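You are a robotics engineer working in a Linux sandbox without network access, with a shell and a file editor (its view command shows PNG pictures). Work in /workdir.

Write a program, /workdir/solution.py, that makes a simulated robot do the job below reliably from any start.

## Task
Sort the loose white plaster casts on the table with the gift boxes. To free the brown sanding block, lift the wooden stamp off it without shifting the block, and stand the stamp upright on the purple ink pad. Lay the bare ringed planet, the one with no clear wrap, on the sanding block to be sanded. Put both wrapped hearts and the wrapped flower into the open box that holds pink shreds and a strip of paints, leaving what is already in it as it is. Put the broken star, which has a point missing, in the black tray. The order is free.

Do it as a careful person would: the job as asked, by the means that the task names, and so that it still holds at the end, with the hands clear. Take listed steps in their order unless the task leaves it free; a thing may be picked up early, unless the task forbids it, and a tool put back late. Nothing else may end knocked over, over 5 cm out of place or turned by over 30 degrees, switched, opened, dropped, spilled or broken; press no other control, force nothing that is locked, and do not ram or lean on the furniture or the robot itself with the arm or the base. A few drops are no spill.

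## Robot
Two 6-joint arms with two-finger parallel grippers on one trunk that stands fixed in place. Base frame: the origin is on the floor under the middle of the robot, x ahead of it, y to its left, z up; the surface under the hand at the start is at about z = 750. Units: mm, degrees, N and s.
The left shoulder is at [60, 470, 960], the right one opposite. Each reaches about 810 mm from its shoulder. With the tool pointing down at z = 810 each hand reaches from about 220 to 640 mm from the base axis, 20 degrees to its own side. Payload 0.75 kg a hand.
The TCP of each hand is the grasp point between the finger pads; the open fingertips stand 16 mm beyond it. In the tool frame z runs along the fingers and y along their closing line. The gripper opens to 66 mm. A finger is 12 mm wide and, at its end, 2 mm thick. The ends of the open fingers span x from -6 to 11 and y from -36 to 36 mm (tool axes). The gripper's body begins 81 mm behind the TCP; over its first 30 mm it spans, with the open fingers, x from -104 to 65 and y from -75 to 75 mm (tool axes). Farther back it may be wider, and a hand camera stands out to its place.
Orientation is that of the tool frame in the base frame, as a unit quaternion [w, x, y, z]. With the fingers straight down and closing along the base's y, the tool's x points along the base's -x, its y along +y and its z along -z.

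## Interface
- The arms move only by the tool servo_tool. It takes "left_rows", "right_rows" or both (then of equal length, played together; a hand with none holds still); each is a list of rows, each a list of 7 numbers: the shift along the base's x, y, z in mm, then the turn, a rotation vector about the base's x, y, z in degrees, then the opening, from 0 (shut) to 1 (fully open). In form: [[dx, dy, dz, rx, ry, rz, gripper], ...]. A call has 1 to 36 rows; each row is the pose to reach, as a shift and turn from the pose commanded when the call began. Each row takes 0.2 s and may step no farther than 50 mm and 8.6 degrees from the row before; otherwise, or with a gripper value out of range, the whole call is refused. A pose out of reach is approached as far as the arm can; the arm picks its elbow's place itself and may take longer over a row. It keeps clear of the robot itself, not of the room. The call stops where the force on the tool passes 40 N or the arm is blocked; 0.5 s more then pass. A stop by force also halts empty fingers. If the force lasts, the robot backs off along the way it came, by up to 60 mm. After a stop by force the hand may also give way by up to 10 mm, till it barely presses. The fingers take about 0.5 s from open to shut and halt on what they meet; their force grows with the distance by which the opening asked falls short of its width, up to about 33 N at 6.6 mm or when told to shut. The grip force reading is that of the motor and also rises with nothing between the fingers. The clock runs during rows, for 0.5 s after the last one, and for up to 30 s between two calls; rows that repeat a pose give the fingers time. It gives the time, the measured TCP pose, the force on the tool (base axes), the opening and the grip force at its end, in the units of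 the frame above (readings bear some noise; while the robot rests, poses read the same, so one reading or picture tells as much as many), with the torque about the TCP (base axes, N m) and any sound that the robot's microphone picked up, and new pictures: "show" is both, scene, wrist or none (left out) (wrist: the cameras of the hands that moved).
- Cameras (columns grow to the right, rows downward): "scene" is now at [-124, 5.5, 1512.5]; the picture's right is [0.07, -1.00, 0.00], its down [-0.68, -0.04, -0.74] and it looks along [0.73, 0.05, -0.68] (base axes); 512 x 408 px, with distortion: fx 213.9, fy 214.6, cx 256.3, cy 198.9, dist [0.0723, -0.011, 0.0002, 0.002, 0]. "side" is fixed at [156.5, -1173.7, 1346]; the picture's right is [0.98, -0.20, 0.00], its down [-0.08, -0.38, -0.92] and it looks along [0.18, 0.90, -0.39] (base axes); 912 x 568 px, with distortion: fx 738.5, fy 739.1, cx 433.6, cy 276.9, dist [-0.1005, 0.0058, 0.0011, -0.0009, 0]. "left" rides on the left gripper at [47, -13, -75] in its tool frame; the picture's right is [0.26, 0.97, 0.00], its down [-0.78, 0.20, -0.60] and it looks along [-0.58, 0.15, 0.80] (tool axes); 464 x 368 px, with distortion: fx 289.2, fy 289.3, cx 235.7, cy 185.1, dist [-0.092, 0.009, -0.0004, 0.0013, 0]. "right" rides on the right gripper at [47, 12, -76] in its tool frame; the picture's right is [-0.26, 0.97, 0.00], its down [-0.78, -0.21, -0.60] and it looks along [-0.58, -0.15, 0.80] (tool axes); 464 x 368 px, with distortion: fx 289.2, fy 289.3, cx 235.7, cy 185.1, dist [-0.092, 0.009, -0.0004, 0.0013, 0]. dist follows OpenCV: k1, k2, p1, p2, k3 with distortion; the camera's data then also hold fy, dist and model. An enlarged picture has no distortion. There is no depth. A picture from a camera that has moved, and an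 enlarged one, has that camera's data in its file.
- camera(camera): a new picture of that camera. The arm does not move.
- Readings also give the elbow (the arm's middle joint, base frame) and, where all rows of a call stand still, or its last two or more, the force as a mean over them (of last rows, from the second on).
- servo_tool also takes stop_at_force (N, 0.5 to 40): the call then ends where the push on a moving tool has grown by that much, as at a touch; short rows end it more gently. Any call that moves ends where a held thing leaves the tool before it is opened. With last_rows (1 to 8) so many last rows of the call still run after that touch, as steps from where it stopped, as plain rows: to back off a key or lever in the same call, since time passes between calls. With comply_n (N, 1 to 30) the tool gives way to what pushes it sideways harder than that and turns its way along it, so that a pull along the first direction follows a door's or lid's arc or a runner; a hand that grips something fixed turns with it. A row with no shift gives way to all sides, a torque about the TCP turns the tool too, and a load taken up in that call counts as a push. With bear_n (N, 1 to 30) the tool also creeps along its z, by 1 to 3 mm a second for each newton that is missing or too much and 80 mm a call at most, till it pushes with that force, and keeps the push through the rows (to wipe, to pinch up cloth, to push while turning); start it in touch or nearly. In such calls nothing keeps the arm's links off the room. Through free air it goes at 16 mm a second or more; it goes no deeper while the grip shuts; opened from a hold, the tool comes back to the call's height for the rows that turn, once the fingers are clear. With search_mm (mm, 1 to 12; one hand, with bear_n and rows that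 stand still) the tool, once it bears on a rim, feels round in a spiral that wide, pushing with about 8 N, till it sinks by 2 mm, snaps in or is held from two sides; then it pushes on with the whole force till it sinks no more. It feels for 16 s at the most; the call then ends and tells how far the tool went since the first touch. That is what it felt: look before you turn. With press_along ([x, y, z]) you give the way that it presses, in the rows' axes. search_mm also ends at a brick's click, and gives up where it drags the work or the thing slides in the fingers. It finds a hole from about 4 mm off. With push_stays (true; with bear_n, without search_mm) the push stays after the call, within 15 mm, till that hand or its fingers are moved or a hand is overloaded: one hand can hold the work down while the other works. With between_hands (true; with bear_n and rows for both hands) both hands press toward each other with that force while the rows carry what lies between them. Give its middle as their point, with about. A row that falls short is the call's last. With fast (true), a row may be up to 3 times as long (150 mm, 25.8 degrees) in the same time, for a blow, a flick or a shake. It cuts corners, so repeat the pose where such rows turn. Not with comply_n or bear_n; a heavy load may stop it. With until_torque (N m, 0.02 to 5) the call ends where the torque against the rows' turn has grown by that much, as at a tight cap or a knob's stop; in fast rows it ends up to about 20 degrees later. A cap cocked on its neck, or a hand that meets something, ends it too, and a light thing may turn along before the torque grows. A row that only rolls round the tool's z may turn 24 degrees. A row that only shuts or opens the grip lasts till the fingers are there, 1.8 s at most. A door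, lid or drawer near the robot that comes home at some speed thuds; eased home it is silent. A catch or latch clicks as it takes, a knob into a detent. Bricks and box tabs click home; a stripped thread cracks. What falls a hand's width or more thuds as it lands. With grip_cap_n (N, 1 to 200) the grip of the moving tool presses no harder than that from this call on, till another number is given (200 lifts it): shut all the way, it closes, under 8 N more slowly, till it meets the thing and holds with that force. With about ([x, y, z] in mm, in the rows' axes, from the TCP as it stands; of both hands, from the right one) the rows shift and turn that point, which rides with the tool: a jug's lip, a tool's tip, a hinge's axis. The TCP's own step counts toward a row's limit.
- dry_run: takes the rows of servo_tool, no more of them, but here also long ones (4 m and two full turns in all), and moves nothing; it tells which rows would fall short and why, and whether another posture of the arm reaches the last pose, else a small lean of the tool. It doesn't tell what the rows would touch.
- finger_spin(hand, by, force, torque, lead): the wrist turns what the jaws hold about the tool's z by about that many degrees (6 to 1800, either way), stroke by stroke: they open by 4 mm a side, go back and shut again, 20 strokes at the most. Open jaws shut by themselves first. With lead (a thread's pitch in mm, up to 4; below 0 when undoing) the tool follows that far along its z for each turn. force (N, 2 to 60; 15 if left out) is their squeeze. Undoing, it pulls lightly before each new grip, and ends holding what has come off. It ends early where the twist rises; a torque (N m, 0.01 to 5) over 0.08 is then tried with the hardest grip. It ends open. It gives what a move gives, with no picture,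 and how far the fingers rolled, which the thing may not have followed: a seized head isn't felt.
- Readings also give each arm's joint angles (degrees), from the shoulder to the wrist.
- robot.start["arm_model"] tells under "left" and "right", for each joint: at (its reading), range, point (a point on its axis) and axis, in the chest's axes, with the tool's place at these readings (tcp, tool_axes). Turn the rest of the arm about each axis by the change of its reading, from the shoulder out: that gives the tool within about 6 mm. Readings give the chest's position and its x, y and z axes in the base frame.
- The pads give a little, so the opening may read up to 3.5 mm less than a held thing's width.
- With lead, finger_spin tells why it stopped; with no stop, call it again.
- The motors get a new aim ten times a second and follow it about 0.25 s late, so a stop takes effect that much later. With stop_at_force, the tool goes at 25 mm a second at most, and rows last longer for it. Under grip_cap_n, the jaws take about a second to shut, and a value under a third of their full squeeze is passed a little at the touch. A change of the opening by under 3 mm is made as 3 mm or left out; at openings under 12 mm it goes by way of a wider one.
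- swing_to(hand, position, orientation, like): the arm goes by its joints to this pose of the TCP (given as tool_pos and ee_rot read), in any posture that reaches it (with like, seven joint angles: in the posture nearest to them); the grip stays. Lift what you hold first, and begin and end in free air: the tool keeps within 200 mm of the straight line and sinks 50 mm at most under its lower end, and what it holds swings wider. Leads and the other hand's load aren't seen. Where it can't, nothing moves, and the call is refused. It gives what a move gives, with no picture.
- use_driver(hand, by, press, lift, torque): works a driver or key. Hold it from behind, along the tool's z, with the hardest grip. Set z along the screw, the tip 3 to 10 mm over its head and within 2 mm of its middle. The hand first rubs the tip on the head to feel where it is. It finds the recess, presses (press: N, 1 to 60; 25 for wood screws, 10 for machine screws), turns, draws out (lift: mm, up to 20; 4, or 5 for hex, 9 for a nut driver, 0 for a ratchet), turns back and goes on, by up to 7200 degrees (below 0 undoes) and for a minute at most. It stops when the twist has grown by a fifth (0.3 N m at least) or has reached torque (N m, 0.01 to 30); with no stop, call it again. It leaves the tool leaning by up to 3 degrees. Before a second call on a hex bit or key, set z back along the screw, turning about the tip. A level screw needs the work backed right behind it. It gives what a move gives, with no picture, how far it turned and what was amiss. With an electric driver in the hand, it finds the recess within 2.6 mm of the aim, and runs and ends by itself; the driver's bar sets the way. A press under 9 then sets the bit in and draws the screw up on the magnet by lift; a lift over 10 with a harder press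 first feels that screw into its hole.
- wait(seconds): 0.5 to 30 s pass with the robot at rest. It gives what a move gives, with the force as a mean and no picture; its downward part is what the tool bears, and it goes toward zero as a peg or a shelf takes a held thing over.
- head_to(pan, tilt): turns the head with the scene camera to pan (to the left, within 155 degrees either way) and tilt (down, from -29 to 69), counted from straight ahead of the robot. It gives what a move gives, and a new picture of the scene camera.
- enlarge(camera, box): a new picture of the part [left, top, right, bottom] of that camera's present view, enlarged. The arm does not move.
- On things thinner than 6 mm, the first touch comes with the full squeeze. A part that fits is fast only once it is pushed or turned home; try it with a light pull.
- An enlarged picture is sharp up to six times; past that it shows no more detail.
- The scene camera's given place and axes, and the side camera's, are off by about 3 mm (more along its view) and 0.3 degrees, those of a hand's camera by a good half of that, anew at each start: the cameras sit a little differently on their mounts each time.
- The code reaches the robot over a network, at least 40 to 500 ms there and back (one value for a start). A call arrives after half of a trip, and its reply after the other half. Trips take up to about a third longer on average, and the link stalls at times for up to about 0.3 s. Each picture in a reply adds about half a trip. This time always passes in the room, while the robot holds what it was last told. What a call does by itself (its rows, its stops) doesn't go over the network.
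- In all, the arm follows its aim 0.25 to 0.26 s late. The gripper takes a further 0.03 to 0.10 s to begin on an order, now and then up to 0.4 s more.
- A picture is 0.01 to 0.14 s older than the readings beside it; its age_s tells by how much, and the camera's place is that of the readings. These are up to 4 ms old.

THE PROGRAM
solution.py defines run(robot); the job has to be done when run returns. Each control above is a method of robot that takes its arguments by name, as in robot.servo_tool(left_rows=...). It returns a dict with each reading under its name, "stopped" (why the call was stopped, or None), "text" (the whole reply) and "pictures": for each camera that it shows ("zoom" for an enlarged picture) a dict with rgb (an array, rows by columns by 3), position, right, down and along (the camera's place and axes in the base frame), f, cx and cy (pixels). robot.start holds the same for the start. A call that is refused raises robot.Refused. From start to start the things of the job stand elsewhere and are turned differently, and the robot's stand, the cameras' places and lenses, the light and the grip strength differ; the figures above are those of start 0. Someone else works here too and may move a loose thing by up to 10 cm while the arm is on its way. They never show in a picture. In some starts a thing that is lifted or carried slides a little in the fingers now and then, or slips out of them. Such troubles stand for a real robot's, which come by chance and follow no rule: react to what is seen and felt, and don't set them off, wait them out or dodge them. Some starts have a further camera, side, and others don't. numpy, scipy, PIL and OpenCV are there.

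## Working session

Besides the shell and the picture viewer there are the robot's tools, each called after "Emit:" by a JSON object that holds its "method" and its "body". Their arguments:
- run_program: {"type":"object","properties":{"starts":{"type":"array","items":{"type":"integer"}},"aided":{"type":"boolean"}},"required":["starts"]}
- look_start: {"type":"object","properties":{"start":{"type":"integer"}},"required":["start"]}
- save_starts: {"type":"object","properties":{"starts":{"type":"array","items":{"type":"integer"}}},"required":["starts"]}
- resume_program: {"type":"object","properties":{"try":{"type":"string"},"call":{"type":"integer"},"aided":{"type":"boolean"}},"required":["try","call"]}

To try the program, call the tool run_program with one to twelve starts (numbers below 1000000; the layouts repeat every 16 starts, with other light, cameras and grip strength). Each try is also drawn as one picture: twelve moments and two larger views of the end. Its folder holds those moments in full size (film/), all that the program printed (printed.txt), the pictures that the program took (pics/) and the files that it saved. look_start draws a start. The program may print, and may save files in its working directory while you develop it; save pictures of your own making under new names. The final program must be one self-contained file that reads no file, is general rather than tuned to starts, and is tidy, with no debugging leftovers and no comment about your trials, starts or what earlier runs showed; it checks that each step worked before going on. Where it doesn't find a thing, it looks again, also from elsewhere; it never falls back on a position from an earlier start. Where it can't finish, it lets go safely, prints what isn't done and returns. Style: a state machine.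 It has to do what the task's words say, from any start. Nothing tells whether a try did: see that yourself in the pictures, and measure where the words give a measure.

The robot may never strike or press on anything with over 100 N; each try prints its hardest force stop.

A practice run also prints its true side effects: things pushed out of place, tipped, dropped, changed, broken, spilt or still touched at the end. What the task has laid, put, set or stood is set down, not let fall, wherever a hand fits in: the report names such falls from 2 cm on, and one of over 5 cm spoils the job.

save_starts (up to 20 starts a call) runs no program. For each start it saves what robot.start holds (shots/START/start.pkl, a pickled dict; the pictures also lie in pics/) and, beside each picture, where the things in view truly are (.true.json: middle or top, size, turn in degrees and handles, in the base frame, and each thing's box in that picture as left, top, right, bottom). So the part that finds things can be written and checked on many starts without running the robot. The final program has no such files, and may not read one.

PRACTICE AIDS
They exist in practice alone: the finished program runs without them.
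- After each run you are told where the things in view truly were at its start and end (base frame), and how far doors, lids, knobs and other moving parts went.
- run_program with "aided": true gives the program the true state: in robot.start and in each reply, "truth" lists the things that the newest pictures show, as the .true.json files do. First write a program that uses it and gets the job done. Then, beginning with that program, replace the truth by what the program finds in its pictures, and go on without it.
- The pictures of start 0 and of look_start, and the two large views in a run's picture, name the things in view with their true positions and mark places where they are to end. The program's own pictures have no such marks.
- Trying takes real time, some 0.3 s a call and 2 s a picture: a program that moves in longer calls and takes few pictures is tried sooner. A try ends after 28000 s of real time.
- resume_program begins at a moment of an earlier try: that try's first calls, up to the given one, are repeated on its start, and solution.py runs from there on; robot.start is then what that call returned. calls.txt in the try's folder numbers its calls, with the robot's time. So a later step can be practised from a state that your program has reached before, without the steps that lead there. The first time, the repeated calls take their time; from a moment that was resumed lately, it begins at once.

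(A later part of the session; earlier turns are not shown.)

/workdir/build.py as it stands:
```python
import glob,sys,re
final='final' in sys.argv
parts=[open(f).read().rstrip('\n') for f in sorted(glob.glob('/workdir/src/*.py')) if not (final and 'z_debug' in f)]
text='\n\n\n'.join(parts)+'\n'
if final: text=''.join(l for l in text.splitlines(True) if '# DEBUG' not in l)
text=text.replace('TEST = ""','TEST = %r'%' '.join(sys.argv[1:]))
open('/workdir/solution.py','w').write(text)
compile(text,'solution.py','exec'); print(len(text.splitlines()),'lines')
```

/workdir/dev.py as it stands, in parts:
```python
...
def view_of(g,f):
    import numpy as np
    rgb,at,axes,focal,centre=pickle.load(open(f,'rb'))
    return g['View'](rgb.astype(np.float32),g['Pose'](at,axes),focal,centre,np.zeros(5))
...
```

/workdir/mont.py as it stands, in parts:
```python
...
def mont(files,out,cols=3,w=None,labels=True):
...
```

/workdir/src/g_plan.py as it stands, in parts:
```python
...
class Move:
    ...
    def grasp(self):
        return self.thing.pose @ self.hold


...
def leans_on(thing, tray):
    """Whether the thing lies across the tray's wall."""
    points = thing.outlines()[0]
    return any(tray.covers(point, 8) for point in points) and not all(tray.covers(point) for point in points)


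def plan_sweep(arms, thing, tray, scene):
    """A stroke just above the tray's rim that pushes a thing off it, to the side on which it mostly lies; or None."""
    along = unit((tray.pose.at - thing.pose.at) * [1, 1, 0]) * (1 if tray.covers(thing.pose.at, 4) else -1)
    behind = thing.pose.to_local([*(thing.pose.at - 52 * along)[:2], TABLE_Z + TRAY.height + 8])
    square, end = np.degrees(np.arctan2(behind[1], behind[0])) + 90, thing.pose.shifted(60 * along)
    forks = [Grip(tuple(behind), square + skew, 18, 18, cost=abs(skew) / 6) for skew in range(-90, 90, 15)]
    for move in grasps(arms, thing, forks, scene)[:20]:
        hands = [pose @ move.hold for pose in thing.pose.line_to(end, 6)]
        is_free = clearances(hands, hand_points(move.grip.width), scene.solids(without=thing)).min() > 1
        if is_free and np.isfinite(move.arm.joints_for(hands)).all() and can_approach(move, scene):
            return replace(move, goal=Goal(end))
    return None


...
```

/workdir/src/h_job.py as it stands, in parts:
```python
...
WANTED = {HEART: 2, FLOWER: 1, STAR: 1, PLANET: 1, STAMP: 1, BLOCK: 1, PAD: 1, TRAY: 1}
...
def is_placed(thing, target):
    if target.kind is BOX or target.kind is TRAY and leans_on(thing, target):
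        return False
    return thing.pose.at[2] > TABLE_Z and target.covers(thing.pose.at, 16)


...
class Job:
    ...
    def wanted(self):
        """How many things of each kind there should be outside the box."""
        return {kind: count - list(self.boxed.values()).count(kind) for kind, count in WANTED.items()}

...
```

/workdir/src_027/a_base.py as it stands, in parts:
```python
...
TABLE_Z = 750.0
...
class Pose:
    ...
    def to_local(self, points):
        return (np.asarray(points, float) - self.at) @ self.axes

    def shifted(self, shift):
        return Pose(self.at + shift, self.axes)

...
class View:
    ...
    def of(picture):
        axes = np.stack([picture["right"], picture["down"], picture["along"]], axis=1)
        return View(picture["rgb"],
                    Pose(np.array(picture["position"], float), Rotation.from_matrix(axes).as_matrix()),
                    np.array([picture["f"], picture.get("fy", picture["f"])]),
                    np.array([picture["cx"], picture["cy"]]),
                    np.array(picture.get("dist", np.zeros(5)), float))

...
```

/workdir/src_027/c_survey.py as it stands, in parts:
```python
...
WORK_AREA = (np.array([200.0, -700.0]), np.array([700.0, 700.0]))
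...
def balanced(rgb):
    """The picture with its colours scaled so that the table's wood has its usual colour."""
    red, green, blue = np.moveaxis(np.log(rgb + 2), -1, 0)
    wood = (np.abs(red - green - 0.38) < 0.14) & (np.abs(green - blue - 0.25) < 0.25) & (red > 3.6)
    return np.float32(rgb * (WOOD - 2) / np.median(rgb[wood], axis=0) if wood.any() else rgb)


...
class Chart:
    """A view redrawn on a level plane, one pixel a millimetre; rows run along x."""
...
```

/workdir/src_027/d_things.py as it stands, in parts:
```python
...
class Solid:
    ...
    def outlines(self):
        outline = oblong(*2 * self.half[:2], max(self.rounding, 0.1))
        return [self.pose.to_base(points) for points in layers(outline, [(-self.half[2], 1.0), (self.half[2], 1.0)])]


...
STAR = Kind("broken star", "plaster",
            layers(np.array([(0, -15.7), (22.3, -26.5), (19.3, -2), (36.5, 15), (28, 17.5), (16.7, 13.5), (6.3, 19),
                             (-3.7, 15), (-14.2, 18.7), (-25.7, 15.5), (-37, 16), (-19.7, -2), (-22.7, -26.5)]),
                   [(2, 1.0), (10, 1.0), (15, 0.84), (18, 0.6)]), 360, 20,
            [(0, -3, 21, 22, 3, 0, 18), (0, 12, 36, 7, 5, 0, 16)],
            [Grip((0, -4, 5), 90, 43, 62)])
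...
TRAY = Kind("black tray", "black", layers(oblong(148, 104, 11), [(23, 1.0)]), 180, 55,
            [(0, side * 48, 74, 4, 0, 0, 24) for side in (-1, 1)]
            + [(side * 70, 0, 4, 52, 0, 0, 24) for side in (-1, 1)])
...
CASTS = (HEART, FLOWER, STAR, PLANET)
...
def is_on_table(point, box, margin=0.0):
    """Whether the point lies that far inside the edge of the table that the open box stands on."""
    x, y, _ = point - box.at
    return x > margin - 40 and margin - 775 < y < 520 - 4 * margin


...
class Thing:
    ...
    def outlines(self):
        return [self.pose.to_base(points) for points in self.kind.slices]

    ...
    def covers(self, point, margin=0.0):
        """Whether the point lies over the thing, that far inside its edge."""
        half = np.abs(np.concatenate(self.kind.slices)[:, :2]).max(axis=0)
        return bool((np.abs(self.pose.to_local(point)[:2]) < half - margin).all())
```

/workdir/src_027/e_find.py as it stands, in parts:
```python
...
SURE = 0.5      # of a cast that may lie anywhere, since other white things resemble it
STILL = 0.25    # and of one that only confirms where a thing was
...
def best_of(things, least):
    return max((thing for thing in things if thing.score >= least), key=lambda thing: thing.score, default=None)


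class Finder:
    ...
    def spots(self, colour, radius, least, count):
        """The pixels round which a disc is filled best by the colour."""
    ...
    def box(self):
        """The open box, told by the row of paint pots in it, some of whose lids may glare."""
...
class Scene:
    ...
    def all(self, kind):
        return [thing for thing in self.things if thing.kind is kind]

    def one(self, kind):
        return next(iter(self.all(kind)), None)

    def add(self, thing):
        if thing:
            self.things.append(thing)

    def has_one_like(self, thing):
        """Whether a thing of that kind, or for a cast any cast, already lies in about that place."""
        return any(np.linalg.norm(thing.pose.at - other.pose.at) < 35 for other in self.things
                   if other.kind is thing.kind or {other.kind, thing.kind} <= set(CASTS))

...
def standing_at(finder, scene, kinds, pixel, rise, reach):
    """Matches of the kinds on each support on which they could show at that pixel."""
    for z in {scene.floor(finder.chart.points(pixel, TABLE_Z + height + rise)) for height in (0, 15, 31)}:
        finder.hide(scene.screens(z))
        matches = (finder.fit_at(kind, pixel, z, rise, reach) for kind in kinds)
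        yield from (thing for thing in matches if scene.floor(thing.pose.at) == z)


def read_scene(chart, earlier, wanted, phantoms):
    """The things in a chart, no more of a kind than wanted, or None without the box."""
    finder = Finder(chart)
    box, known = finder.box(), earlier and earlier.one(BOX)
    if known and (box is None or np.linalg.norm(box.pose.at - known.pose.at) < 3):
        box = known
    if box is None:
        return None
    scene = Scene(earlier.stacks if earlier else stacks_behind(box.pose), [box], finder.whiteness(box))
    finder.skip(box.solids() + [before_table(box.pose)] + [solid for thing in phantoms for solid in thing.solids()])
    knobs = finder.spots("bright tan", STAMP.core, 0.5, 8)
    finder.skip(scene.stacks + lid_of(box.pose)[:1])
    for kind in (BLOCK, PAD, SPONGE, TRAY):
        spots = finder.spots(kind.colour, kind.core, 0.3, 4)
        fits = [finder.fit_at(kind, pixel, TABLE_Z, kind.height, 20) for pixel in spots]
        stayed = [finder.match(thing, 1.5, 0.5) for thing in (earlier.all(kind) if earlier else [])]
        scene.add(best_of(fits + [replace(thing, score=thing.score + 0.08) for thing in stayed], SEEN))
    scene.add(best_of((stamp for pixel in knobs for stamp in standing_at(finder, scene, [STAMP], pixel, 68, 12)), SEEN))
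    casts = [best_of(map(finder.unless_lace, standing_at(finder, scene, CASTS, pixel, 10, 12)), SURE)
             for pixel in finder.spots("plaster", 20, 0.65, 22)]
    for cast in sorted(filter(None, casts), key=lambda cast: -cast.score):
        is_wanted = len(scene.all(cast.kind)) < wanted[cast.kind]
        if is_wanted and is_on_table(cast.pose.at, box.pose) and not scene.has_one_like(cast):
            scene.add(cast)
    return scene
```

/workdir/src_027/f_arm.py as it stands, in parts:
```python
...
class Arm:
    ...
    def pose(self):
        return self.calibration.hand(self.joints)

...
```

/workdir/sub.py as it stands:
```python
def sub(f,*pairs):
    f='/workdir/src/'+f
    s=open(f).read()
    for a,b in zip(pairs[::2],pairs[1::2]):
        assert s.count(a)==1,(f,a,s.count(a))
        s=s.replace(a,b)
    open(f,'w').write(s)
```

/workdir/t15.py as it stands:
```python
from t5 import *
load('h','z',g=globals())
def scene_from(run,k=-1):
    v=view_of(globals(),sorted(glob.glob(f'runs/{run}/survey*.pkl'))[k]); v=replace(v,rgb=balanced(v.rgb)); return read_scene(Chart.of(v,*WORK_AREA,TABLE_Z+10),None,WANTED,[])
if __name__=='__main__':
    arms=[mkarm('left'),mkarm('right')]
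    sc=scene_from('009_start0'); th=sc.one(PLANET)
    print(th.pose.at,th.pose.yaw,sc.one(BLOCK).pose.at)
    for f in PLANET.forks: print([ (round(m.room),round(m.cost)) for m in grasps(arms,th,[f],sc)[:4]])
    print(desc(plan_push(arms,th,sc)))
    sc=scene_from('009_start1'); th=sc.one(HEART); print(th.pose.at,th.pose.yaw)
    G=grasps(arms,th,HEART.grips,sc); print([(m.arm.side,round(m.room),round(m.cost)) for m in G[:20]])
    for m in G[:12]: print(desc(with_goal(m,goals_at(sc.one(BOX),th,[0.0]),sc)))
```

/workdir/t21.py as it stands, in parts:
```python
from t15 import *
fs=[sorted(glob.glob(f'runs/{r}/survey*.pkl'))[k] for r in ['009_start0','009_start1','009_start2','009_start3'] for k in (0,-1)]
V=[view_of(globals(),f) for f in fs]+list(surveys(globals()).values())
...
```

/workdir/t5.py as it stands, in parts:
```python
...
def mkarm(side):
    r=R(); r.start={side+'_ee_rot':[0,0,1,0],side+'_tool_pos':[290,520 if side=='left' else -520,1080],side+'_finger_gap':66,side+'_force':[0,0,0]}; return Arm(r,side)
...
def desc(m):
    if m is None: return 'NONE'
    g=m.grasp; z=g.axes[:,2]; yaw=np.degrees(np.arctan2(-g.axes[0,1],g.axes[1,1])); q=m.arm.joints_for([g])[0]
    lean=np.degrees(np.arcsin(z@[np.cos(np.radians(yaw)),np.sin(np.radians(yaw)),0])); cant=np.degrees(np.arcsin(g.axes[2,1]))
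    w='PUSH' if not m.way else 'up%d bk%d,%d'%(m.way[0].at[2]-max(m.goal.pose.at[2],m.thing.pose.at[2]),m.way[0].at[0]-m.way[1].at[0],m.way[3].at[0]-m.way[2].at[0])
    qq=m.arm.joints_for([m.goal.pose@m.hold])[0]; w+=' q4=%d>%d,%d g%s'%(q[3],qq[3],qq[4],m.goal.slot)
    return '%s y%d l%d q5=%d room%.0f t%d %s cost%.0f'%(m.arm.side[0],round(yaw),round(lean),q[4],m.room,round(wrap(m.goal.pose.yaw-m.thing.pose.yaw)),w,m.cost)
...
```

```bash
cd /workdir && cat > t57.py <<'E'
from t15 import *
import glob,time
def seq(run,k):
    sc=None
    for i in (0,k):
        v=view_of(globals(),sorted(glob.glob(f'runs/{run}/survey*.pkl'))[i]); v=replace(v,rgb=balanced(v.rgb)); sc=read_scene(Chart.of(v,*WORK_AREA,TABLE_Z+10),sc,WANTED,[])
    return sc
if __name__=='__main__':
  arms=[mkarm('left'),mkarm('right')]
  sc=seq('027_start136',3); th=sc.one(STAR); tr=sc.one(TRAY)
  print(th.pose.at,th.pose.yaw,leans_on(th,tr), is_placed(th,tr))
  t=time.time(); m=plan_sweep(arms,th,tr,sc); print(desc(m),time.time()-t, m.grasp.at, (m.goal.pose@m.hold).at)
  for r in sorted(glob.glob('runs/02[67]_start*')):
    s=seq(r[5:],-1)
    if s.one(STAR) and s.one(TRAY): print(r, leans_on(s.one(STAR),s.one(TRAY)), s.one(TRAY).pose.to_local(s.one(STAR).pose.at), np.abs(s.one(TRAY).pose.to_local(s.one(STAR).outlines()[0])).max(axis=0), s.one(STAR).score)
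    else: print(r,'no star')
E
python3 t57.py
```

```text
[ 556.2 -411.3  754. ] 134.0 True False
r y-124 l12 q5=65 room8 t0 PUSH q4=-10>-8,73 gNone cost1 0.2693619728088379 [ 527.  -455.2  795.4] [ 560.2 -405.2  795.4]
runs/026_start124 False [-0.1  2.7  4. ] [32.6 42.1  6. ] 0.7517486810684204
runs/026_start126 False [-0.7 -2.8  4. ] [33.6 42.8  6. ] 0.7919235825538635
runs/026_start127 False [2.5 2.8 4. ] [30.5 38.1  6. ] 0.749798595905304
runs/026_start128 False [0.5 1.5 4. ] [35.1 39.7  6. ] 0.648951530456543
runs/026_start129 False [-1.8 -0.2  4. ] [34.3 40.   6. ] 0.7438541650772095
runs/026_start130 False [-1.9 -1.8  4. ] [26.1 39.9  6. ] 0.7159389853477478
runs/027_start131 False [ 5.2 -1.7  4. ] [39.7 36.8  6. ] 0.6503472328186035
runs/027_start132 False [0.6 0.8 4. ] [32.7 40.2  6. ] 0.6901870965957642
runs/027_start133 False [ 1.8 -4.1  4. ] [36.5 43.5  6. ] 0.6557290554046631
runs/027_start134 False [-1.5  0.8  4. ] [35.5 38.4  6. ] 0.7703494429588318
runs/027_start135 False [1.1 0.8 4. ] [35.7 38.6  6. ] 0.7274312973022461
runs/027_start136 True [-39.   25.9   4. ] [76.7 62.   6. ] 0.5136228203773499
```

```bash
cd /workdir && python3 build.py rim
```

```text
1883 lines
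```

Emit:
{"method": "resume_program", "body": {"try": "027_start136", "call": 103}}

```text
start 136: the program ran to its end; ended at 399 s after 110 calls; force stops 0; side effects: none; picture: runs/028_start136/film.png
truly, at the start (base frame, mm): stamp middle [464.0, -220.0, 820.0], turned -90.0 degrees; ink pad middle [460.0, -126.0, 757.0], turned 0.0 degrees; wrapped plaster heart middle [434.0, 344.0, 760.0], turned 175.0 degrees; sample box top [432.0, 129.0, 753.0], turned -88.0 degrees; wrapped plaster flower middle [465.0, 439.0, 760.0], turned -36.0 degrees; wrapped plaster heart middle [463.0, -40.0, 793.0], turned -90.0 degrees; plaster planet middle [465.0, -300.0, 761.0], turned 0.0 degrees; sanding block middle [465.0, -220.0, 766.0], turned -90.0 degrees; broken plaster star middle [461.0, -501.0, 759.0], turned 117.0 degrees; black tray top [580.0, -370.0, 754.0], turned -89.0 degrees; sample box tuck flap middle [526.0, 132.0, 928.0], turned to 59.0 degrees (shut 0.0, open 90.0); sample box lid middle [506.0, 131.0, 855.0], turned to 115.0 degrees (shut 0.0, open 150.0); plaster rocket middle [421.0, 128.0, 781.0], turned -89.0 degrees; paper shred middle [399.0, 167.0, 781.0], its own corners [[379.0, 234.0, 799.0], [422.0, 102.0, 775.0], [425.0, 105.0, 774.0], [384.0, 234.0, 799.0]], 100% lying open; green paint pot lid middle [459.0, 116.0, 797.0], turned to -0.0 degrees (shut 0.0, open 160.0); orange paint pot lid middle [460.0, 88.0, 797.0], turned to -0.0 degrees (shut 0.0, open 160.0)
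truly, at the end (base frame, mm): stamp middle [466.0, -127.0, 803.0], turned -165.0 degrees; ink pad middle [460.0, -126.0, 757.0], turned 0.0 degrees; wrapped plaster heart middle [434.0, 344.0, 760.0], turned 175.0 degrees; sample box top [432.0, 130.0, 753.0], turned -88.0 degrees; wrapped plaster flower middle [465.0, 439.0, 760.0], turned -36.0 degrees; wrapped plaster heart middle [414.0, 71.0, 798.0], turned -96.0 degrees; plaster planet middle [465.0, -300.0, 761.0], turned 0.0 degrees; sanding block middle [464.0, -219.0, 766.0], turned -90.0 degrees; broken plaster star middle [567.0, -403.0, 770.0], turned 135.0 degrees; black tray top [580.0, -370.0, 754.0], turned -89.0 degrees; gift box lid middle [623.0, 535.0, 965.0], turned to -0.0 degrees (shut 0.0, open 150.0); gift box middle [623.0, 551.0, 948.0], turned -1.0 degrees; gift box lid middle [642.0, 452.0, 965.0], turned to -0.0 degrees (shut 0.0, open 150.0); card offcut middle [500.0, -500.0, 751.0], turned -90.0 degrees; gift box middle [642.0, 436.0, 948.0], turned 180.0 degrees; gift box lid middle [642.0, 548.0, 909.0], turned to -0.0 degrees (shut 0.0, open 150.0)
truly, parts that move: sample box tuck flap turns from 0 (shut) to 90 (open) degrees: 59 at the start, 59 to 59 on the way, 59 at the end; sample box lid turns from 0 (shut) to 150 (open) degrees: 115 at the start, 115 to 115.1 on the way, 115.1 at the end; green paint pot lid turns from 0 (shut) to 160 (open) degrees: -0 at the start, -0 to -0 on the way, -0 at the end; orange paint pot lid turns from 0 (shut) to 160 (open) degrees: -0 at the start, -0 to -0 on the way, -0 at the end; gift box lid turns from 0 (shut) to 150 (open) degrees: -0 at the start, -0 to -0 on the way, -0 at the end; gift box lid turns from 0 (shut) to 150 (open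) degrees: -0 at the start, -0 to -0 on the way, -0 at the end; gift box lid turns from 0 (shut) to 150 (open) degrees: -0 at the start, -0 to -0 on the way, -0 at the end; gift box lid turns from 0 (shut) to 150 (open) degrees: -0 at the start, -0 to -0 on the way, -0 at the end
Trouble in 'aim': the broken star isn't where it was
Not done: a broken star wasn't found.
```

```bash
cd /workdir && cat runs/028_start136/debug.txt | grep -v " cal " | cut -c1-330; ls runs/028_start136/*.jpg; cat mont.py | head -20
```

```text
scene: box 433 129 750 y2 s0.84; block 462 -220 750 y90 s0.94; pad 461 -126 750 y0 s0.58; sponge 464 -38 750 y89 s0.87; stamp 463 -127 764 y11 s0.59; heart 435 343 750 y175 s0.75; flower 467 439 750 y25 s0.70; planet 466 -302 750 y-4 s0.67; star 560 -414 750 y135 s0.51
  searched:  | missing ['heart', 'black tray']
  searched: heart 436 344 750 y174 s0.61 | missing ['heart', 'black tray']
  searched:  | missing ['heart', 'black tray']
  searched: block 464 -221 750 y90 s0.48; tray 580 -372 750 y90 s0.79; star 554 -409 754 y137 s0.62 | missing ['heart']
  searched: block 463 -220 750 y90 s0.98; pad 462 -127 750 y0 s0.46; tray 580 -371 750 y90 s0.83; stamp 454 -258 781 y-11 s0.47; planet 466 -302 750 y-3 s0.72; heart 422 -181 750 y-138 s0.52 | missing []
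[choose call 48 t 292]
MOVE PRE broken star: right y65 l-20 q5=70 room8 turn0 PUSH slot None cost3 to [ 586.1 -359.2  750. ]
  look broken star shift [-12.5   5.5] turn 10 score 0.14 pics 9 call 51
TROUBLE the broken star isn't where it was call 51 
[recover call 51 t 297]
scene: box 433 129 750 y2 s0.84; block 462 -220 750 y90 s1.01; pad 461 -126 750 y0 s0.75; sponge 464 -38 750 y89 s0.88; tray 582 -372 750 y90 s0.58; stamp 463 -127 764 y14 s0.62; heart 435 342 750 y175 s0.74; flower 467 439 750 y25 s0.69; planet 466 -302 750 y-4 s0.67; star 557 -411 754 y134 s0.51
scene: box 433 129 750 y2 s0.84; block 462 -220 750 y90 s1.02; pad 461 -126 750 y0 s0.68; sponge 464 -38 750 y89 s0.92; tray 582 -372 750 y90 s0.60; stamp 463 -127 764 y11 s0.59; heart 435 343 750 y175 s0.75; flower 467 439 750 y25 s0.69; planet 466 -302 750 y-4 s0.67; star 556 -411 754 y134 s0.52
[choose call 69 t 304]
MOVE PRE broken star: right y-124 l12 q5=63 room8 turn0 PUSH slot None cost1 to [ 589.4 -361.3  754. ]
  look broken star shift [-11.5  -1. ] turn 10 score 0.55 pics 10 call 72
  fork miss [-0.7 -0.9  0.4 -0.   0.3 -0.1] gap 18.0 f 3
  pushed miss [ 0.4 -0.   2.8  0.1  0.4 -0. ] gap 18.0 f 2
scene: box 433 129 750 y2 s0.84; block 462 -220 750 y90 s1.01; pad 461 -126 750 y0 s0.74; sponge 464 -38 750 y89 s0.90; tray 582 -372 750 y90 s0.62; stamp 463 -127 764 y12 s0.62; heart 435 343 750 y175 s0.74; flower 467 439 750 y25 s0.69; planet 466 -302 750 y-4 s0.67
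scene: box 433 129 750 y2 s0.84; block 462 -220 750 y90 s1.02; pad 461 -126 750 y0 s0.69; sponge 464 -39 750 y89 s0.93; tray 582 -372 750 y90 s0.63; stamp 463 -127 764 y11 s0.57; heart 435 343 750 y175 s0.76; flower 467 439 750 y25 s0.70; planet 466 -302 750 y-4 s0.68
  searched: flower 468 442 750 y22 s0.51 | missing ['broken star']
  searched: heart 436 344 750 y174 s0.60 | missing ['broken star']
  searched:  | missing ['broken star']
  searched: block 464 -221 750 y90 s0.59; tray 581 -373 750 y90 s0.45; stamp 442 -261 781 y-90 s0.48; planet 568 -400 754 y-78 s0.50 | missing ['broken star']
  searched: block 464 -220 750 y90 s0.87; pad 449 -145 750 y-88 s0.50; tray 581 -371 750 y90 s0.53; stamp 457 -252 781 y-1 s0.43; planet 467 -303 750 y-5 s0.65; heart 422 -181 750 y-138 s0.52 | missing ['broken star']
  searched: block 464 -220 750 y90 s0.71; pad 462 -126 750 y0 s0.44; sponge 465 -37 750 y89 s0.57; stamp 465 -128 764 y17 s0.82 | missing ['broken star']
[choose call 110 t 399]
[finish call 110 t 399]
runs/028_start136/d01_scene.jpg
runs/028_start136/d02_search.jpg
runs/028_start136/d03_search.jpg
runs/028_start136/d04_search.jpg
runs/028_start136/d05_search.jpg
runs/028_start136/d06_search.jpg
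runs/028_start136/d07_look.jpg
runs/028_start136/d09_scene.jpg
runs/028_start136/d11_scene.jpg
runs/028_start136/d12_look.jpg
runs/028_start136/d14_scene.jpg
runs/028_start136/d16_scene.jpg
runs/028_start136/d17_search.jpg
runs/028_start136/d18_search.jpg
runs/028_start136/d19_search.jpg
runs/028_start136/d20_search.jpg
runs/028_start136/d21_search.jpg
runs/028_start136/d22_search.jpg
import sys,cv2,numpy as np
def mont(files,out,cols=3,w=None,labels=True):
    ims=[cv2.imread(f) if isinstance(f,str) else f for f in files]
    if w is None: w=ims[0].shape[1]
    ims=[cv2.resize(i,(w,int(round(i.shape[0]*w/i.shape[1]))),interpolation=cv2.INTER_CUBIC if w>i.shape[1] else cv2.INTER_AREA) for i in ims]
    h=max(i.shape[0] for i in ims)
    rows=(len(ims)+cols-1)//cols
    M=np.zeros((rows*h,cols*w,3),np.uint8)
    for k,i in enumerate(ims):
        M[k//cols*h:k//cols*h+i.shape[0],k%cols*w:k%cols*w+w]=i
        if labels and isinstance(files[k],str): cv2.putText(M,files[k][-26:-4],(k%cols*w+3,k//cols*h+14),0,0.45,(0,255,255),1)
    cv2.imwrite(out,M)
if __name__=='__main__':
    mont(sys.argv[4:],sys.argv[1],int(sys.argv[2]),int(sys.argv[3]))
```

```bash
cd /workdir && R=runs/028_start136; python3 - <<'E'
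import cv2
from mont import mont
R='runs/028_start136/'
ims=[cv2.imread(R+'d07_look.jpg'),cv2.imread(R+'d12_look.jpg'),cv2.imread(R+'d11_scene.jpg')[0:260,960:1220],cv2.imread(R+'d14_scene.jpg')[0:260,960:1220]]
mont(ims,'v/a.png',4,420)
E
```

```text
(no output)
```

View /workdir/v/a.png

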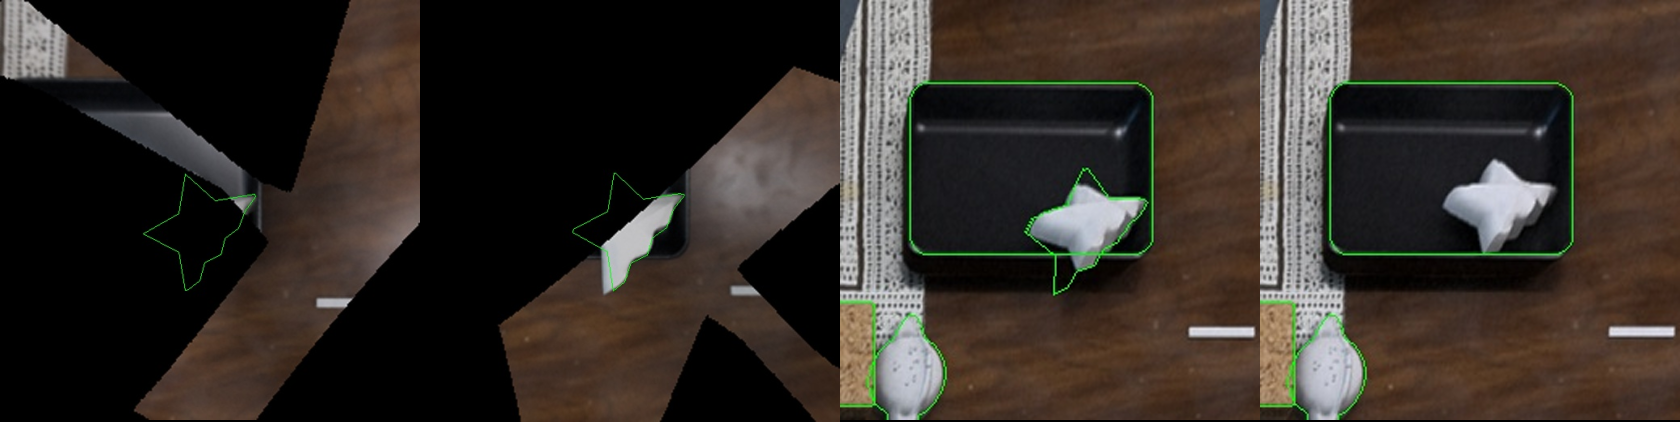

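```bash
cd /workdir && python3 - <<'E'
from sub import sub
sub('e_find.py','''    casts = [best_of(map(finder.unless_lace, standing_at(finder, scene, CASTS, pixel, 10, 12)), SURE)
             for pixel in finder.spots("plaster", 20, 0.65, 22)]
    for cast in sorted(filter(None, casts), key=lambda cast: -cast.score):
        is_wanted = len(scene.all(cast.kind)) < wanted[cast.kind]
        if is_wanted and is_on_table(cast.pose.at, box.pose) and not scene.has_one_like(cast):
            scene.add(cast)
''','''    matches = [list(map(finder.unless_lace, standing_at(finder, scene, CASTS, pixel, 10, 12)))
               for pixel in finder.spots("plaster", 20, 0.65, 22)]
    casts = sorted(filter(None, (best_of(found, SURE) for found in matches)), key=lambda cast: -cast.score)
    tilted = (cast for found in matches for cast in found for tray in scene.all(TRAY)
              if cast.kind is STAR and tray.covers(cast.pose.at))    # on the tray's wall it fits its outline badly
    for cast in filter(None, casts + [best_of(tilted, STILL)]):
        is_wanted = len(scene.all(cast.kind)) < wanted[cast.kind]
        if is_wanted and is_on_table(cast.pose.at, box.pose) and not scene.has_one_like(cast):
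            scene.add(cast)
''')
sub('g_plan.py','thing.pose.shifted(60 * along)','thing.pose.shifted(70 * along)')
E
python3 - <<'E'
from t57 import *
v=lambda r,k:(lambda v:replace(v,rgb=balanced(v.rgb)))(view_of(globals(),sorted(glob.glob(f'runs/{r}/survey*.pkl'))[k]))
s0=scene_from('027_start136',0)
for r,k in [('028_start136',-1),('028_start136',-2),('027_start136',7)]:
    s=read_scene(Chart.of(v(r,k),*WORK_AREA,TABLE_Z+10),s0,WANTED,[]); t=s.one(STAR); print(t and (t.pose.at,t.pose.yaw,t.score,leans_on(t,s.one(TRAY))))
E
python3 build.py rim
```

```text
(array([ 568.2, -403.3,  754. ]), 129.0, np.float64(0.48597997426986694), False)
(array([ 568.2, -403.3,  754. ]), 129.0, np.float64(0.491333931684494), False)
(array([ 556.7, -411.3,  754. ]), 134.0, np.float64(0.5026944279670715), True)
1886 lines
```

Emit:
{"method": "run_program", "body": {"starts": [0,1,2,3,4,5]}}

```text
start 0: the program ran to its end; ended at 183 s after 103 calls; force stops 0; side effects: none; picture: runs/029_start0/film.png
truly, at the start (base frame, mm): stamp middle [364.0, -120.0, 820.0], turned -90.0 degrees; ink pad middle [360.0, -26.0, 757.0], turned 0.0 degrees; wrapped plaster heart middle [355.0, 420.0, 760.0], turned -169.0 degrees; sample box top [332.0, 229.0, 753.0], turned -88.0 degrees; wrapped plaster flower middle [366.0, 571.0, 761.0], turned -17.0 degrees; wrapped plaster heart middle [363.0, 60.0, 793.0], turned -90.0 degrees; plaster planet middle [365.0, -200.0, 761.0], turned 0.0 degrees; sanding block middle [365.0, -120.0, 766.0], turned -90.0 degrees; broken plaster star middle [325.0, -375.0, 759.0], turned 80.0 degrees; black tray top [503.0, -286.0, 754.0], turned 65.0 degrees; sample box tuck flap middle [426.0, 232.0, 928.0], turned to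 59.0 degrees (shut 0.0, open 90.0); sample box lid middle [406.0, 231.0, 855.0], turned to 115.0 degrees (shut 0.0, open 150.0); green paint pot lid middle [359.0, 216.0, 797.0], turned to -0.0 degrees (shut 0.0, open 160.0); yellow paint pot lid middle [358.0, 245.0, 797.0], turned to -0.0 degrees (shut 0.0, open 160.0); orange paint pot lid middle [359.0, 188.0, 797.0], turned to -0.0 degrees (shut 0.0, open 160.0); brown paint pot lid middle [357.0, 274.0, 797.0], turned to -0.0 degrees (shut 0.0, open 160.0)
truly, at the end (base frame, mm): stamp middle [364.0, -120.0, 820.0], turned -90.0 degrees; ink pad middle [360.0, -26.0, 757.0], turned 0.0 degrees; wrapped plaster heart middle [355.0, 420.0, 760.0], turned -169.0 degrees; sample box top [332.0, 229.0, 753.0], turned -88.0 degrees; wrapped plaster flower middle [366.0, 571.0, 761.0], turned -17.0 degrees; wrapped plaster heart middle [363.0, 60.0, 793.0], turned -90.0 degrees; plaster planet middle [365.0, -200.0, 761.0], turned 0.0 degrees; sanding block middle [365.0, -120.0, 766.0], turned -90.0 degrees; broken plaster star middle [514.0, -288.0, 764.0], turned 149.0 degrees; black tray top [504.0, -287.0, 754.0], turned 66.0 degrees; gift box lid middle [542.0, 552.0, 965.0], turned to -0.0 degrees (shut 0.0, open 150.0); gift box lid middle [523.0, 635.0, 965.0], turned to -0.0 degrees (shut 0.0, open 150.0); gift box middle [542.0, 536.0, 948.0], turned 180.0 degrees; gift box middle [523.0, 651.0, 948.0], turned -1.0 degrees; gift box lid middle [549.0, 529.0, 909.0], turned to -0.0 degrees (shut 0.0, open 150.0); gift box lid middle [565.0, 395.0, 965.0], turned to -0.0 degrees (shut 0.0, open 150.0)
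truly, parts that move: sample box tuck flap turns from 0 (shut) to 90 (open) degrees: 59 at the start, 59 to 59 on the way, 59 at the end; sample box lid turns from 0 (shut) to 150 (open) degrees: 115 at the start, 115 to 115 on the way, 115 at the end; green paint pot lid turns from 0 (shut) to 160 (open) degrees: -0 at the start, -0 to -0 on the way, -0 at the end; yellow paint pot lid turns from 0 (shut) to 160 (open) degrees: -0 at the start, -0 to -0 on the way, -0 at the end; orange paint pot lid turns from 0 (shut) to 160 (open) degrees: -0 at the start, -0 to -0 on the way, -0 at the end; brown paint pot lid turns from 0 (shut) to 160 (open) degrees: -0 at the start, -0 to -0 on the way, -0 at the end; gift box lid turns from 0 (shut) to 150 (open) degrees: -0 at the start, -0 to -0 on the way, -0 at the end; gift box lid turns from 0 (shut) to 150 (open) degrees: -0 at the start, -0 to -0 on the way, -0 at the end
Done.

start 1: the program ran to its end; ended at 100 s after 58 calls; force stops 0; side effects: none; picture: runs/029_start1/film.png
truly, at the start (base frame, mm): stamp middle [414.0, -270.0, 820.0], turned -90.0 degrees; ink pad middle [410.0, -176.0, 757.0], turned 0.0 degrees; wrapped plaster heart middle [389.0, 250.0, 760.0], turned 93.0 degrees; sample box top [382.0, 79.0, 753.0], turned -88.0 degrees; wrapped plaster flower middle [398.0, 396.0, 760.0], turned 115.0 degrees; wrapped plaster heart middle [413.0, -90.0, 793.0], turned -90.0 degrees; plaster planet middle [415.0, -350.0, 761.0], turned 0.0 degrees; sanding block middle [415.0, -270.0, 766.0], turned -90.0 degrees; broken plaster star middle [393.0, -463.0, 759.0], turned -129.0 degrees; black tray top [530.0, -420.0, 754.0], turned -89.0 degrees; sample box tuck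 flap middle [476.0, 82.0, 928.0], turned to 59.0 degrees (shut 0.0, open 90.0); sample box lid middle [456.0, 81.0, 855.0], turned to 115.0 degrees (shut 0.0, open 150.0); gift box lid middle [596.0, -234.0, 909.0], turned to -0.0 degrees (shut 0.0, open 150.0); gift box middle [597.0, -218.0, 892.0], turned -2.0 degrees; green paint pot lid middle [409.0, 66.0, 797.0], turned to -0.0 degrees (shut 0.0, open 160.0); orange paint pot lid middle [409.0, 38.0, 797.0], turned to -0.0 degrees (shut 0.0, open 160.0)
truly, at the end (base frame, mm): stamp middle [414.0, -270.0, 820.0], turned -90.0 degrees; ink pad middle [410.0, -176.0, 757.0], turned 0.0 degrees; wrapped plaster heart middle [389.0, 250.0, 760.0], turned 93.0 degrees; sample box top [382.0, 79.0, 753.0], turned -88.0 degrees; wrapped plaster flower middle [398.0, 396.0, 760.0], turned 115.0 degrees; wrapped plaster heart middle [413.0, -90.0, 793.0], turned -90.0 degrees; plaster planet middle [415.0, -350.0, 761.0], turned 0.0 degrees; sanding block middle [415.0, -270.0, 766.0], turned -90.0 degrees; broken plaster star middle [519.0, -458.0, 763.0], turned -158.0 degrees; black tray top [530.0, -420.0, 754.0], turned -89.0 degrees; gift box lid middle [573.0, 485.0, 965.0], turned to -0.0 degrees (shut 0.0, open 150.0); gift box middle [573.0, 501.0, 948.0], turned -1.0 degrees; gift box lid middle [592.0, 402.0, 965.0], turned to -0.0 degrees (shut 0.0, open 150.0); gift box lid middle [592.0, 498.0, 909.0], turned to -0.0 degrees (shut 0.0, open 150.0); gift box middle [592.0, 386.0, 948.0], turned 180.0 degrees; card offcut middle [450.0, -550.0, 751.0], turned -90.0 degrees
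truly, parts that move: sample box tuck flap turns from 0 (shut) to 90 (open) degrees: 59 at the start, 59 to 59 on the way, 59 at the end; sample box lid turns from 0 (shut) to 150 (open) degrees: 115 at the start, 115 to 115 on the way, 115 at the end; gift box lid turns from 0 (shut) to 150 (open) degrees: -0 at the start, -0 to -0 on the way, -0 at the end; green paint pot lid turns from 0 (shut) to 160 (open) degrees: -0 at the start, -0 to -0 on the way, -0 at the end; orange paint pot lid turns from 0 (shut) to 160 (open) degrees: -0 at the start, -0 to -0 on the way, -0 at the end; gift box lid turns from 0 (shut) to 150 (open) degrees: -0 at the start, -0 to -0 on the way, -0 at the end; gift box lid turns from 0 (shut) to 150 (open) degrees: -0 at the start, -0 to -0 on the way, -0 at the end; gift box lid turns from 0 (shut) to 150 (open) degrees: -0 at the start, -0 to -0 on the way, -0 at the end
Done.

start 2: the program ran to its end; ended at 114 s after 57 calls; force stops 0; side effects: none; picture: runs/029_start2/film.png
truly, at the start (base frame, mm): stamp middle [364.0, -170.0, 820.0], turned -90.0 degrees; ink pad middle [360.0, -76.0, 757.0], turned 0.0 degrees; wrapped plaster heart middle [326.0, 345.0, 760.0], turned -167.0 degrees; sample box top [332.0, 179.0, 753.0], turned -88.0 degrees; wrapped plaster flower middle [353.0, 487.0, 760.0], turned -155.0 degrees; wrapped plaster heart middle [363.0, 10.0, 793.0], turned -90.0 degrees; plaster planet middle [365.0, -250.0, 761.0], turned 0.0 degrees; sanding block middle [365.0, -170.0, 766.0], turned -90.0 degrees; broken plaster star middle [337.0, -335.0, 759.0], turned -176.0 degrees; black tray top [501.0, -329.0, 754.0], turned 88.0 degrees; sample box tuck flap middle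 [426.0, 182.0, 928.0], turned to 59.0 degrees (shut 0.0, open 90.0); sample box lid middle [406.0, 181.0, 855.0], turned to 115.0 degrees (shut 0.0, open 150.0); orange paint pot lid middle [359.0, 138.0, 797.0], turned to -0.0 degrees (shut 0.0, open 160.0); green paint pot lid middle [359.0, 166.0, 797.0], turned to -0.0 degrees (shut 0.0, open 160.0); pink paint pot lid middle [360.0, 109.0, 797.0], turned to -0.0 degrees (shut 0.0, open 160.0); yellow paint pot lid middle [358.0, 195.0, 797.0], turned to -0.0 degrees (shut 0.0, open 160.0)
truly, at the end (base frame, mm): stamp middle [364.0, -170.0, 820.0], turned -90.0 degrees; ink pad middle [360.0, -76.0, 757.0], turned 0.0 degrees; wrapped plaster heart middle [326.0, 345.0, 760.0], turned -167.0 degrees; sample box top [332.0, 179.0, 753.0], turned -88.0 degrees; wrapped plaster flower middle [353.0, 487.0, 760.0], turned -155.0 degrees; wrapped plaster heart middle [363.0, 10.0, 793.0], turned -90.0 degrees; plaster planet middle [365.0, -250.0, 761.0], turned 0.0 degrees; sanding block middle [365.0, -170.0, 766.0], turned -90.0 degrees; broken plaster star middle [480.0, -337.0, 772.0], turned 160.0 degrees; black tray top [501.0, -329.0, 754.0], turned 88.0 degrees; gift box lid middle [523.0, 585.0, 965.0], turned to -0.0 degrees (shut 0.0, open 150.0); gift box lid middle [542.0, 502.0, 965.0], turned to -0.0 degrees (shut 0.0, open 150.0); gift box middle [523.0, 601.0, 948.0], turned -1.0 degrees; gift box middle [542.0, 486.0, 948.0], turned 180.0 degrees; gift box lid middle [542.0, 598.0, 909.0], turned to -0.0 degrees (shut 0.0, open 150.0); gift box lid middle [549.0, 479.0, 909.0], turned to -0.0 degrees (shut 0.0, open 150.0)
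truly, parts that move: sample box tuck flap turns from 0 (shut) to 90 (open) degrees: 59 at the start, 59 to 59 on the way, 59 at the end; sample box lid turns from 0 (shut) to 150 (open) degrees: 115 at the start, 115 to 115 on the way, 115 at the end; orange paint pot lid turns from 0 (shut) to 160 (open) degrees: -0 at the start, -0 to -0 on the way, -0 at the end; green paint pot lid turns from 0 (shut) to 160 (open) degrees: -0 at the start, -0 to -0 on the way, -0 at the end; pink paint pot lid turns from 0 (shut) to 160 (open) degrees: -0 at the start, -0 to -0 on the way, -0 at the end; yellow paint pot lid turns from 0 (shut) to 160 (open) degrees: -0 at the start, -0 to -0 on the way, -0 at the end; gift box lid turns from 0 (shut) to 150 (open) degrees: -0 at the start, -0 to -0 on the way, -0 at the end; gift box lid turns from 0 (shut) to 150 (open) degrees: -0 at the start, -0 to -0 on the way, -0 at the end
Done.

start 3: the program ran to its end; ended at 102 s after 58 calls; force stops 0; side effects: none; picture: runs/029_start3/film.png
truly, at the start (base frame, mm): stamp middle [414.0, -320.0, 820.0], turned -90.0 degrees; ink pad middle [410.0, -226.0, 757.0], turned 0.0 degrees; wrapped plaster heart middle [395.0, 223.0, 760.0], turned -158.0 degrees; sample box top [382.0, 29.0, 753.0], turned -88.0 degrees; wrapped plaster flower middle [402.0, 331.0, 760.0], turned -78.0 degrees; wrapped plaster heart middle [413.0, -140.0, 793.0], turned -90.0 degrees; plaster planet middle [415.0, -400.0, 761.0], turned 0.0 degrees; sanding block middle [415.0, -320.0, 766.0], turned -90.0 degrees; broken plaster star middle [399.0, -502.0, 759.0], turned 21.0 degrees; black tray top [554.0, -472.0, 754.0], turned 165.0 degrees; sample box tuck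 flap middle [476.0, 32.0, 928.0], turned to 59.0 degrees (shut 0.0, open 90.0); sample box lid middle [456.0, 31.0, 855.0], turned to 115.0 degrees (shut 0.0, open 150.0); orange paint pot lid middle [409.0, -12.0, 797.0], turned to -0.0 degrees (shut 0.0, open 160.0); green paint pot lid middle [409.0, 16.0, 797.0], turned to -0.0 degrees (shut 0.0, open 160.0); pink paint pot lid middle [410.0, -41.0, 797.0], turned to -0.0 degrees (shut 0.0, open 160.0); yellow paint pot lid middle [408.0, 45.0, 797.0], turned to -0.0 degrees (shut 0.0, open 160.0)
truly, at the end (base frame, mm): stamp middle [414.0, -320.0, 820.0], turned -90.0 degrees; ink pad middle [410.0, -226.0, 757.0], turned 0.0 degrees; wrapped plaster heart middle [395.0, 223.0, 760.0], turned -158.0 degrees; sample box top [382.0, 29.0, 753.0], turned -88.0 degrees; wrapped plaster flower middle [402.0, 331.0, 760.0], turned -78.0 degrees; wrapped plaster heart middle [413.0, -140.0, 793.0], turned -90.0 degrees; plaster planet middle [415.0, -400.0, 761.0], turned 0.0 degrees; sanding block middle [415.0, -320.0, 766.0], turned -90.0 degrees; broken plaster star middle [509.0, -483.0, 763.0], turned 50.0 degrees; black tray top [554.0, -472.0, 754.0], turned 165.0 degrees; gift box lid middle [573.0, 435.0, 965.0], turned to -0.0 degrees (shut 0.0, open 150.0); gift box middle [573.0, 451.0, 948.0], turned -1.0 degrees; gift box lid middle [592.0, 448.0, 909.0], turned to -0.0 degrees (shut 0.0, open 150.0); gift box lid middle [592.0, 352.0, 965.0], turned to -0.0 degrees (shut 0.0, open 150.0); gift box middle [592.0, 464.0, 892.0], turned 1.0 degrees; card offcut middle [450.0, -600.0, 751.0], turned -90.0 degrees
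truly, parts that move: sample box tuck flap turns from 0 (shut) to 90 (open) degrees: 59 at the start, 59 to 59 on the way, 59 at the end; sample box lid turns from 0 (shut) to 150 (open) degrees: 115 at the start, 115 to 115 on the way, 115 at the end; orange paint pot lid turns from 0 (shut) to 160 (open) degrees: -0 at the start, -0 to -0 on the way, -0 at the end; green paint pot lid turns from 0 (shut) to 160 (open) degrees: -0 at the start, -0 to -0 on the way, -0 at the end; pink paint pot lid turns from 0 (shut) to 160 (open) degrees: -0 at the start, -0 to -0 on the way, -0 at the end; yellow paint pot lid turns from 0 (shut) to 160 (open) degrees: -0 at the start, -0 to -0 on the way, -0 at the end; gift box lid turns from 0 (shut) to 150 (open) degrees: -0 at the start, -0 to -0 on the way, -0 at the end; gift box lid turns from 0 (shut) to 150 (open) degrees: -0 at the start, -0 to -0 on the way, -0 at the end
Done.

start 4: the program ran to its end; ended at 105 s after 58 calls; force stops 0; side effects: none; picture: runs/029_start4/film.png
truly, at the start (base frame, mm): stamp middle [414.0, -270.0, 820.0], turned -90.0 degrees; ink pad middle [410.0, -176.0, 757.0], turned 0.0 degrees; wrapped plaster heart middle [393.0, 303.0, 760.0], turned 176.0 degrees; sample box top [382.0, 79.0, 753.0], turned -88.0 degrees; wrapped plaster flower middle [416.0, 399.0, 760.0], turned -38.0 degrees; wrapped plaster heart middle [413.0, -90.0, 793.0], turned -90.0 degrees; plaster planet middle [415.0, -350.0, 761.0], turned 0.0 degrees; sanding block middle [415.0, -270.0, 766.0], turned -90.0 degrees; broken plaster star middle [409.0, -442.0, 759.0], turned 160.0 degrees; black tray top [530.0, -420.0, 754.0], turned -89.0 degrees; sample box tuck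 flap middle [476.0, 82.0, 928.0], turned to 59.0 degrees (shut 0.0, open 90.0); sample box lid middle [456.0, 81.0, 855.0], turned to 115.0 degrees (shut 0.0, open 150.0); green paint pot lid middle [409.0, 66.0, 797.0], turned to -0.0 degrees (shut 0.0, open 160.0); paper shred middle [349.0, 117.0, 781.0], its own corners [[329.0, 184.0, 799.0], [372.0, 52.0, 775.0], [375.0, 55.0, 774.0], [334.0, 184.0, 799.0]], 100% lying open; orange paint pot lid middle [409.0, 38.0, 797.0], turned to -0.0 degrees (shut 0.0, open 160.0); yellow paint pot lid middle [408.0, 95.0, 797.0], turned to -0.0 degrees (shut 0.0, open 160.0)
truly, at the end (base frame, mm): stamp middle [414.0, -270.0, 820.0], turned -90.0 degrees; ink pad middle [410.0, -176.0, 757.0], turned 0.0 degrees; wrapped plaster heart middle [393.0, 303.0, 760.0], turned 176.0 degrees; sample box top [382.0, 79.0, 753.0], turned -88.0 degrees; wrapped plaster flower middle [416.0, 399.0, 760.0], turned -38.0 degrees; wrapped plaster heart middle [413.0, -90.0, 793.0], turned -90.0 degrees; plaster planet middle [415.0, -350.0, 761.0], turned 0.0 degrees; sanding block middle [415.0, -270.0, 766.0], turned -90.0 degrees; broken plaster star middle [522.0, -467.0, 763.0], turned -180.0 degrees; black tray top [530.0, -420.0, 754.0], turned -89.0 degrees; gift box lid middle [573.0, 485.0, 965.0], turned to -0.0 degrees (shut 0.0, open 150.0); gift box middle [573.0, 501.0, 948.0], turned -1.0 degrees; gift box lid middle [592.0, 402.0, 965.0], turned to -0.0 degrees (shut 0.0, open 150.0); gift box lid middle [592.0, 498.0, 909.0], turned to -0.0 degrees (shut 0.0, open 150.0); gift box middle [592.0, 514.0, 892.0], turned 1.0 degrees; gift box middle [592.0, 386.0, 948.0], turned 180.0 degrees
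truly, parts that move: sample box tuck flap turns from 0 (shut) to 90 (open) degrees: 59 at the start, 59 to 59 on the way, 59 at the end; sample box lid turns from 0 (shut) to 150 (open) degrees: 115 at the start, 115 to 115 on the way, 115 at the end; green paint pot lid turns from 0 (shut) to 160 (open) degrees: -0 at the start, -0 to -0 on the way, -0 at the end; orange paint pot lid turns from 0 (shut) to 160 (open) degrees: -0 at the start, -0 to -0 on the way, -0 at the end; yellow paint pot lid turns from 0 (shut) to 160 (open) degrees: -0 at the start, -0 to -0 on the way, -0 at the end; gift box lid turns from 0 (shut) to 150 (open) degrees: -0 at the start, -0 to -0 on the way, -0 at the end; gift box lid turns from 0 (shut) to 150 (open) degrees: -0 at the start, -0 to -0 on the way, -0 at the end; gift box lid turns from 0 (shut) to 150 (open) degrees: -0 at the start, -0 to -0 on the way, -0 at the end
Done.

start 5: the program ran to its end; ended at 153 s after 83 calls; force stops 0; side effects: none; picture: runs/029_start5/film.png
truly, at the start (base frame, mm): stamp middle [314.0, -270.0, 820.0], turned -90.0 degrees; ink pad middle [310.0, -176.0, 757.0], turned 0.0 degrees; wrapped plaster heart middle [312.0, 248.0, 760.0], turned -1.0 degrees; sample box top [282.0, 79.0, 753.0], turned -88.0 degrees; wrapped plaster flower middle [286.0, 375.0, 760.0], turned 16.0 degrees; wrapped plaster heart middle [313.0, -90.0, 793.0], turned -90.0 degrees; plaster planet middle [315.0, -350.0, 761.0], turned 0.0 degrees; sanding block middle [315.0, -270.0, 766.0], turned -90.0 degrees; broken plaster star middle [281.0, -476.0, 759.0], turned 32.0 degrees; black tray top [430.0, -420.0, 754.0], turned -89.0 degrees; sample box tuck flap middle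 [376.0, 82.0, 928.0], turned to 59.0 degrees (shut 0.0, open 90.0); sample box lid middle [356.0, 81.0, 855.0], turned to 115.0 degrees (shut 0.0, open 150.0); gift box middle [503.0, 28.0, 948.0], turned -180.0 degrees; gift box lid middle [503.0, 44.0, 965.0], turned to -0.0 degrees (shut 0.0, open 150.0); gift box lid middle [506.0, 21.0, 909.0], turned to -0.0 degrees (shut 0.0, open 150.0); pink paint pot lid middle [310.0, 9.0, 797.0], turned to -0.0 degrees (shut 0.0, open 160.0)
truly, at the end (base frame, mm): stamp middle [314.0, -270.0, 820.0], turned -90.0 degrees; ink pad middle [310.0, -176.0, 757.0], turned 0.0 degrees; wrapped plaster heart middle [312.0, 248.0, 760.0], turned -1.0 degrees; sample box top [282.0, 79.0, 753.0], turned -88.0 degrees; wrapped plaster flower middle [286.0, 375.0, 760.0], turned 16.0 degrees; wrapped plaster heart middle [313.0, -90.0, 793.0], turned -90.0 degrees; plaster planet middle [315.0, -350.0, 761.0], turned 0.0 degrees; sanding block middle [315.0, -270.0, 766.0], turned -90.0 degrees; broken plaster star middle [416.0, -430.0, 771.0], turned 17.0 degrees; black tray top [430.0, -420.0, 754.0], turned -89.0 degrees; gift box lid middle [473.0, 485.0, 965.0], turned to -0.0 degrees (shut 0.0, open 150.0); gift box middle [473.0, 501.0, 948.0], turned -1.0 degrees; gift box lid middle [492.0, 402.0, 965.0], turned to -0.0 degrees (shut 0.0, open 150.0); gift box lid middle [492.0, 498.0, 909.0], turned to -0.0 degrees (shut 0.0, open 150.0); gift box middle [492.0, 386.0, 948.0], turned 180.0 degrees; gift box middle [492.0, 514.0, 892.0], turned 1.0 degrees
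truly, parts that move: sample box tuck flap turns from 0 (shut) to 90 (open) degrees: 59 at the start, 59 to 59 on the way, 59 at the end; sample box lid turns from 0 (shut) to 150 (open) degrees: 115 at the start, 115 to 115 on the way, 115 at the end; gift box lid turns from 0 (shut) to 150 (open) degrees: -0 at the start, -0 to -0 on the way, -0 at the end; gift box lid turns from 0 (shut) to 150 (open) degrees: -0 at the start, -0 to -0 on the way, -0 at the end; pink paint pot lid turns from 0 (shut) to 160 (open) degrees: -0 at the start, -0 to -0 on the way, -0 at the end; gift box lid turns from 0 (shut) to 150 (open) degrees: -0 at the start, -0 to -0 on the way, -0 at the end; gift box lid turns from 0 (shut) to 150 (open) degrees: -0 at the start, -0 to -0 on the way, -0 at the end; gift box lid turns from 0 (shut) to 150 (open) degrees: -0 at the start, -0 to -0 on the way, -0 at the end
Trouble in 'aim': the broken star isn't where it was
Done.
```

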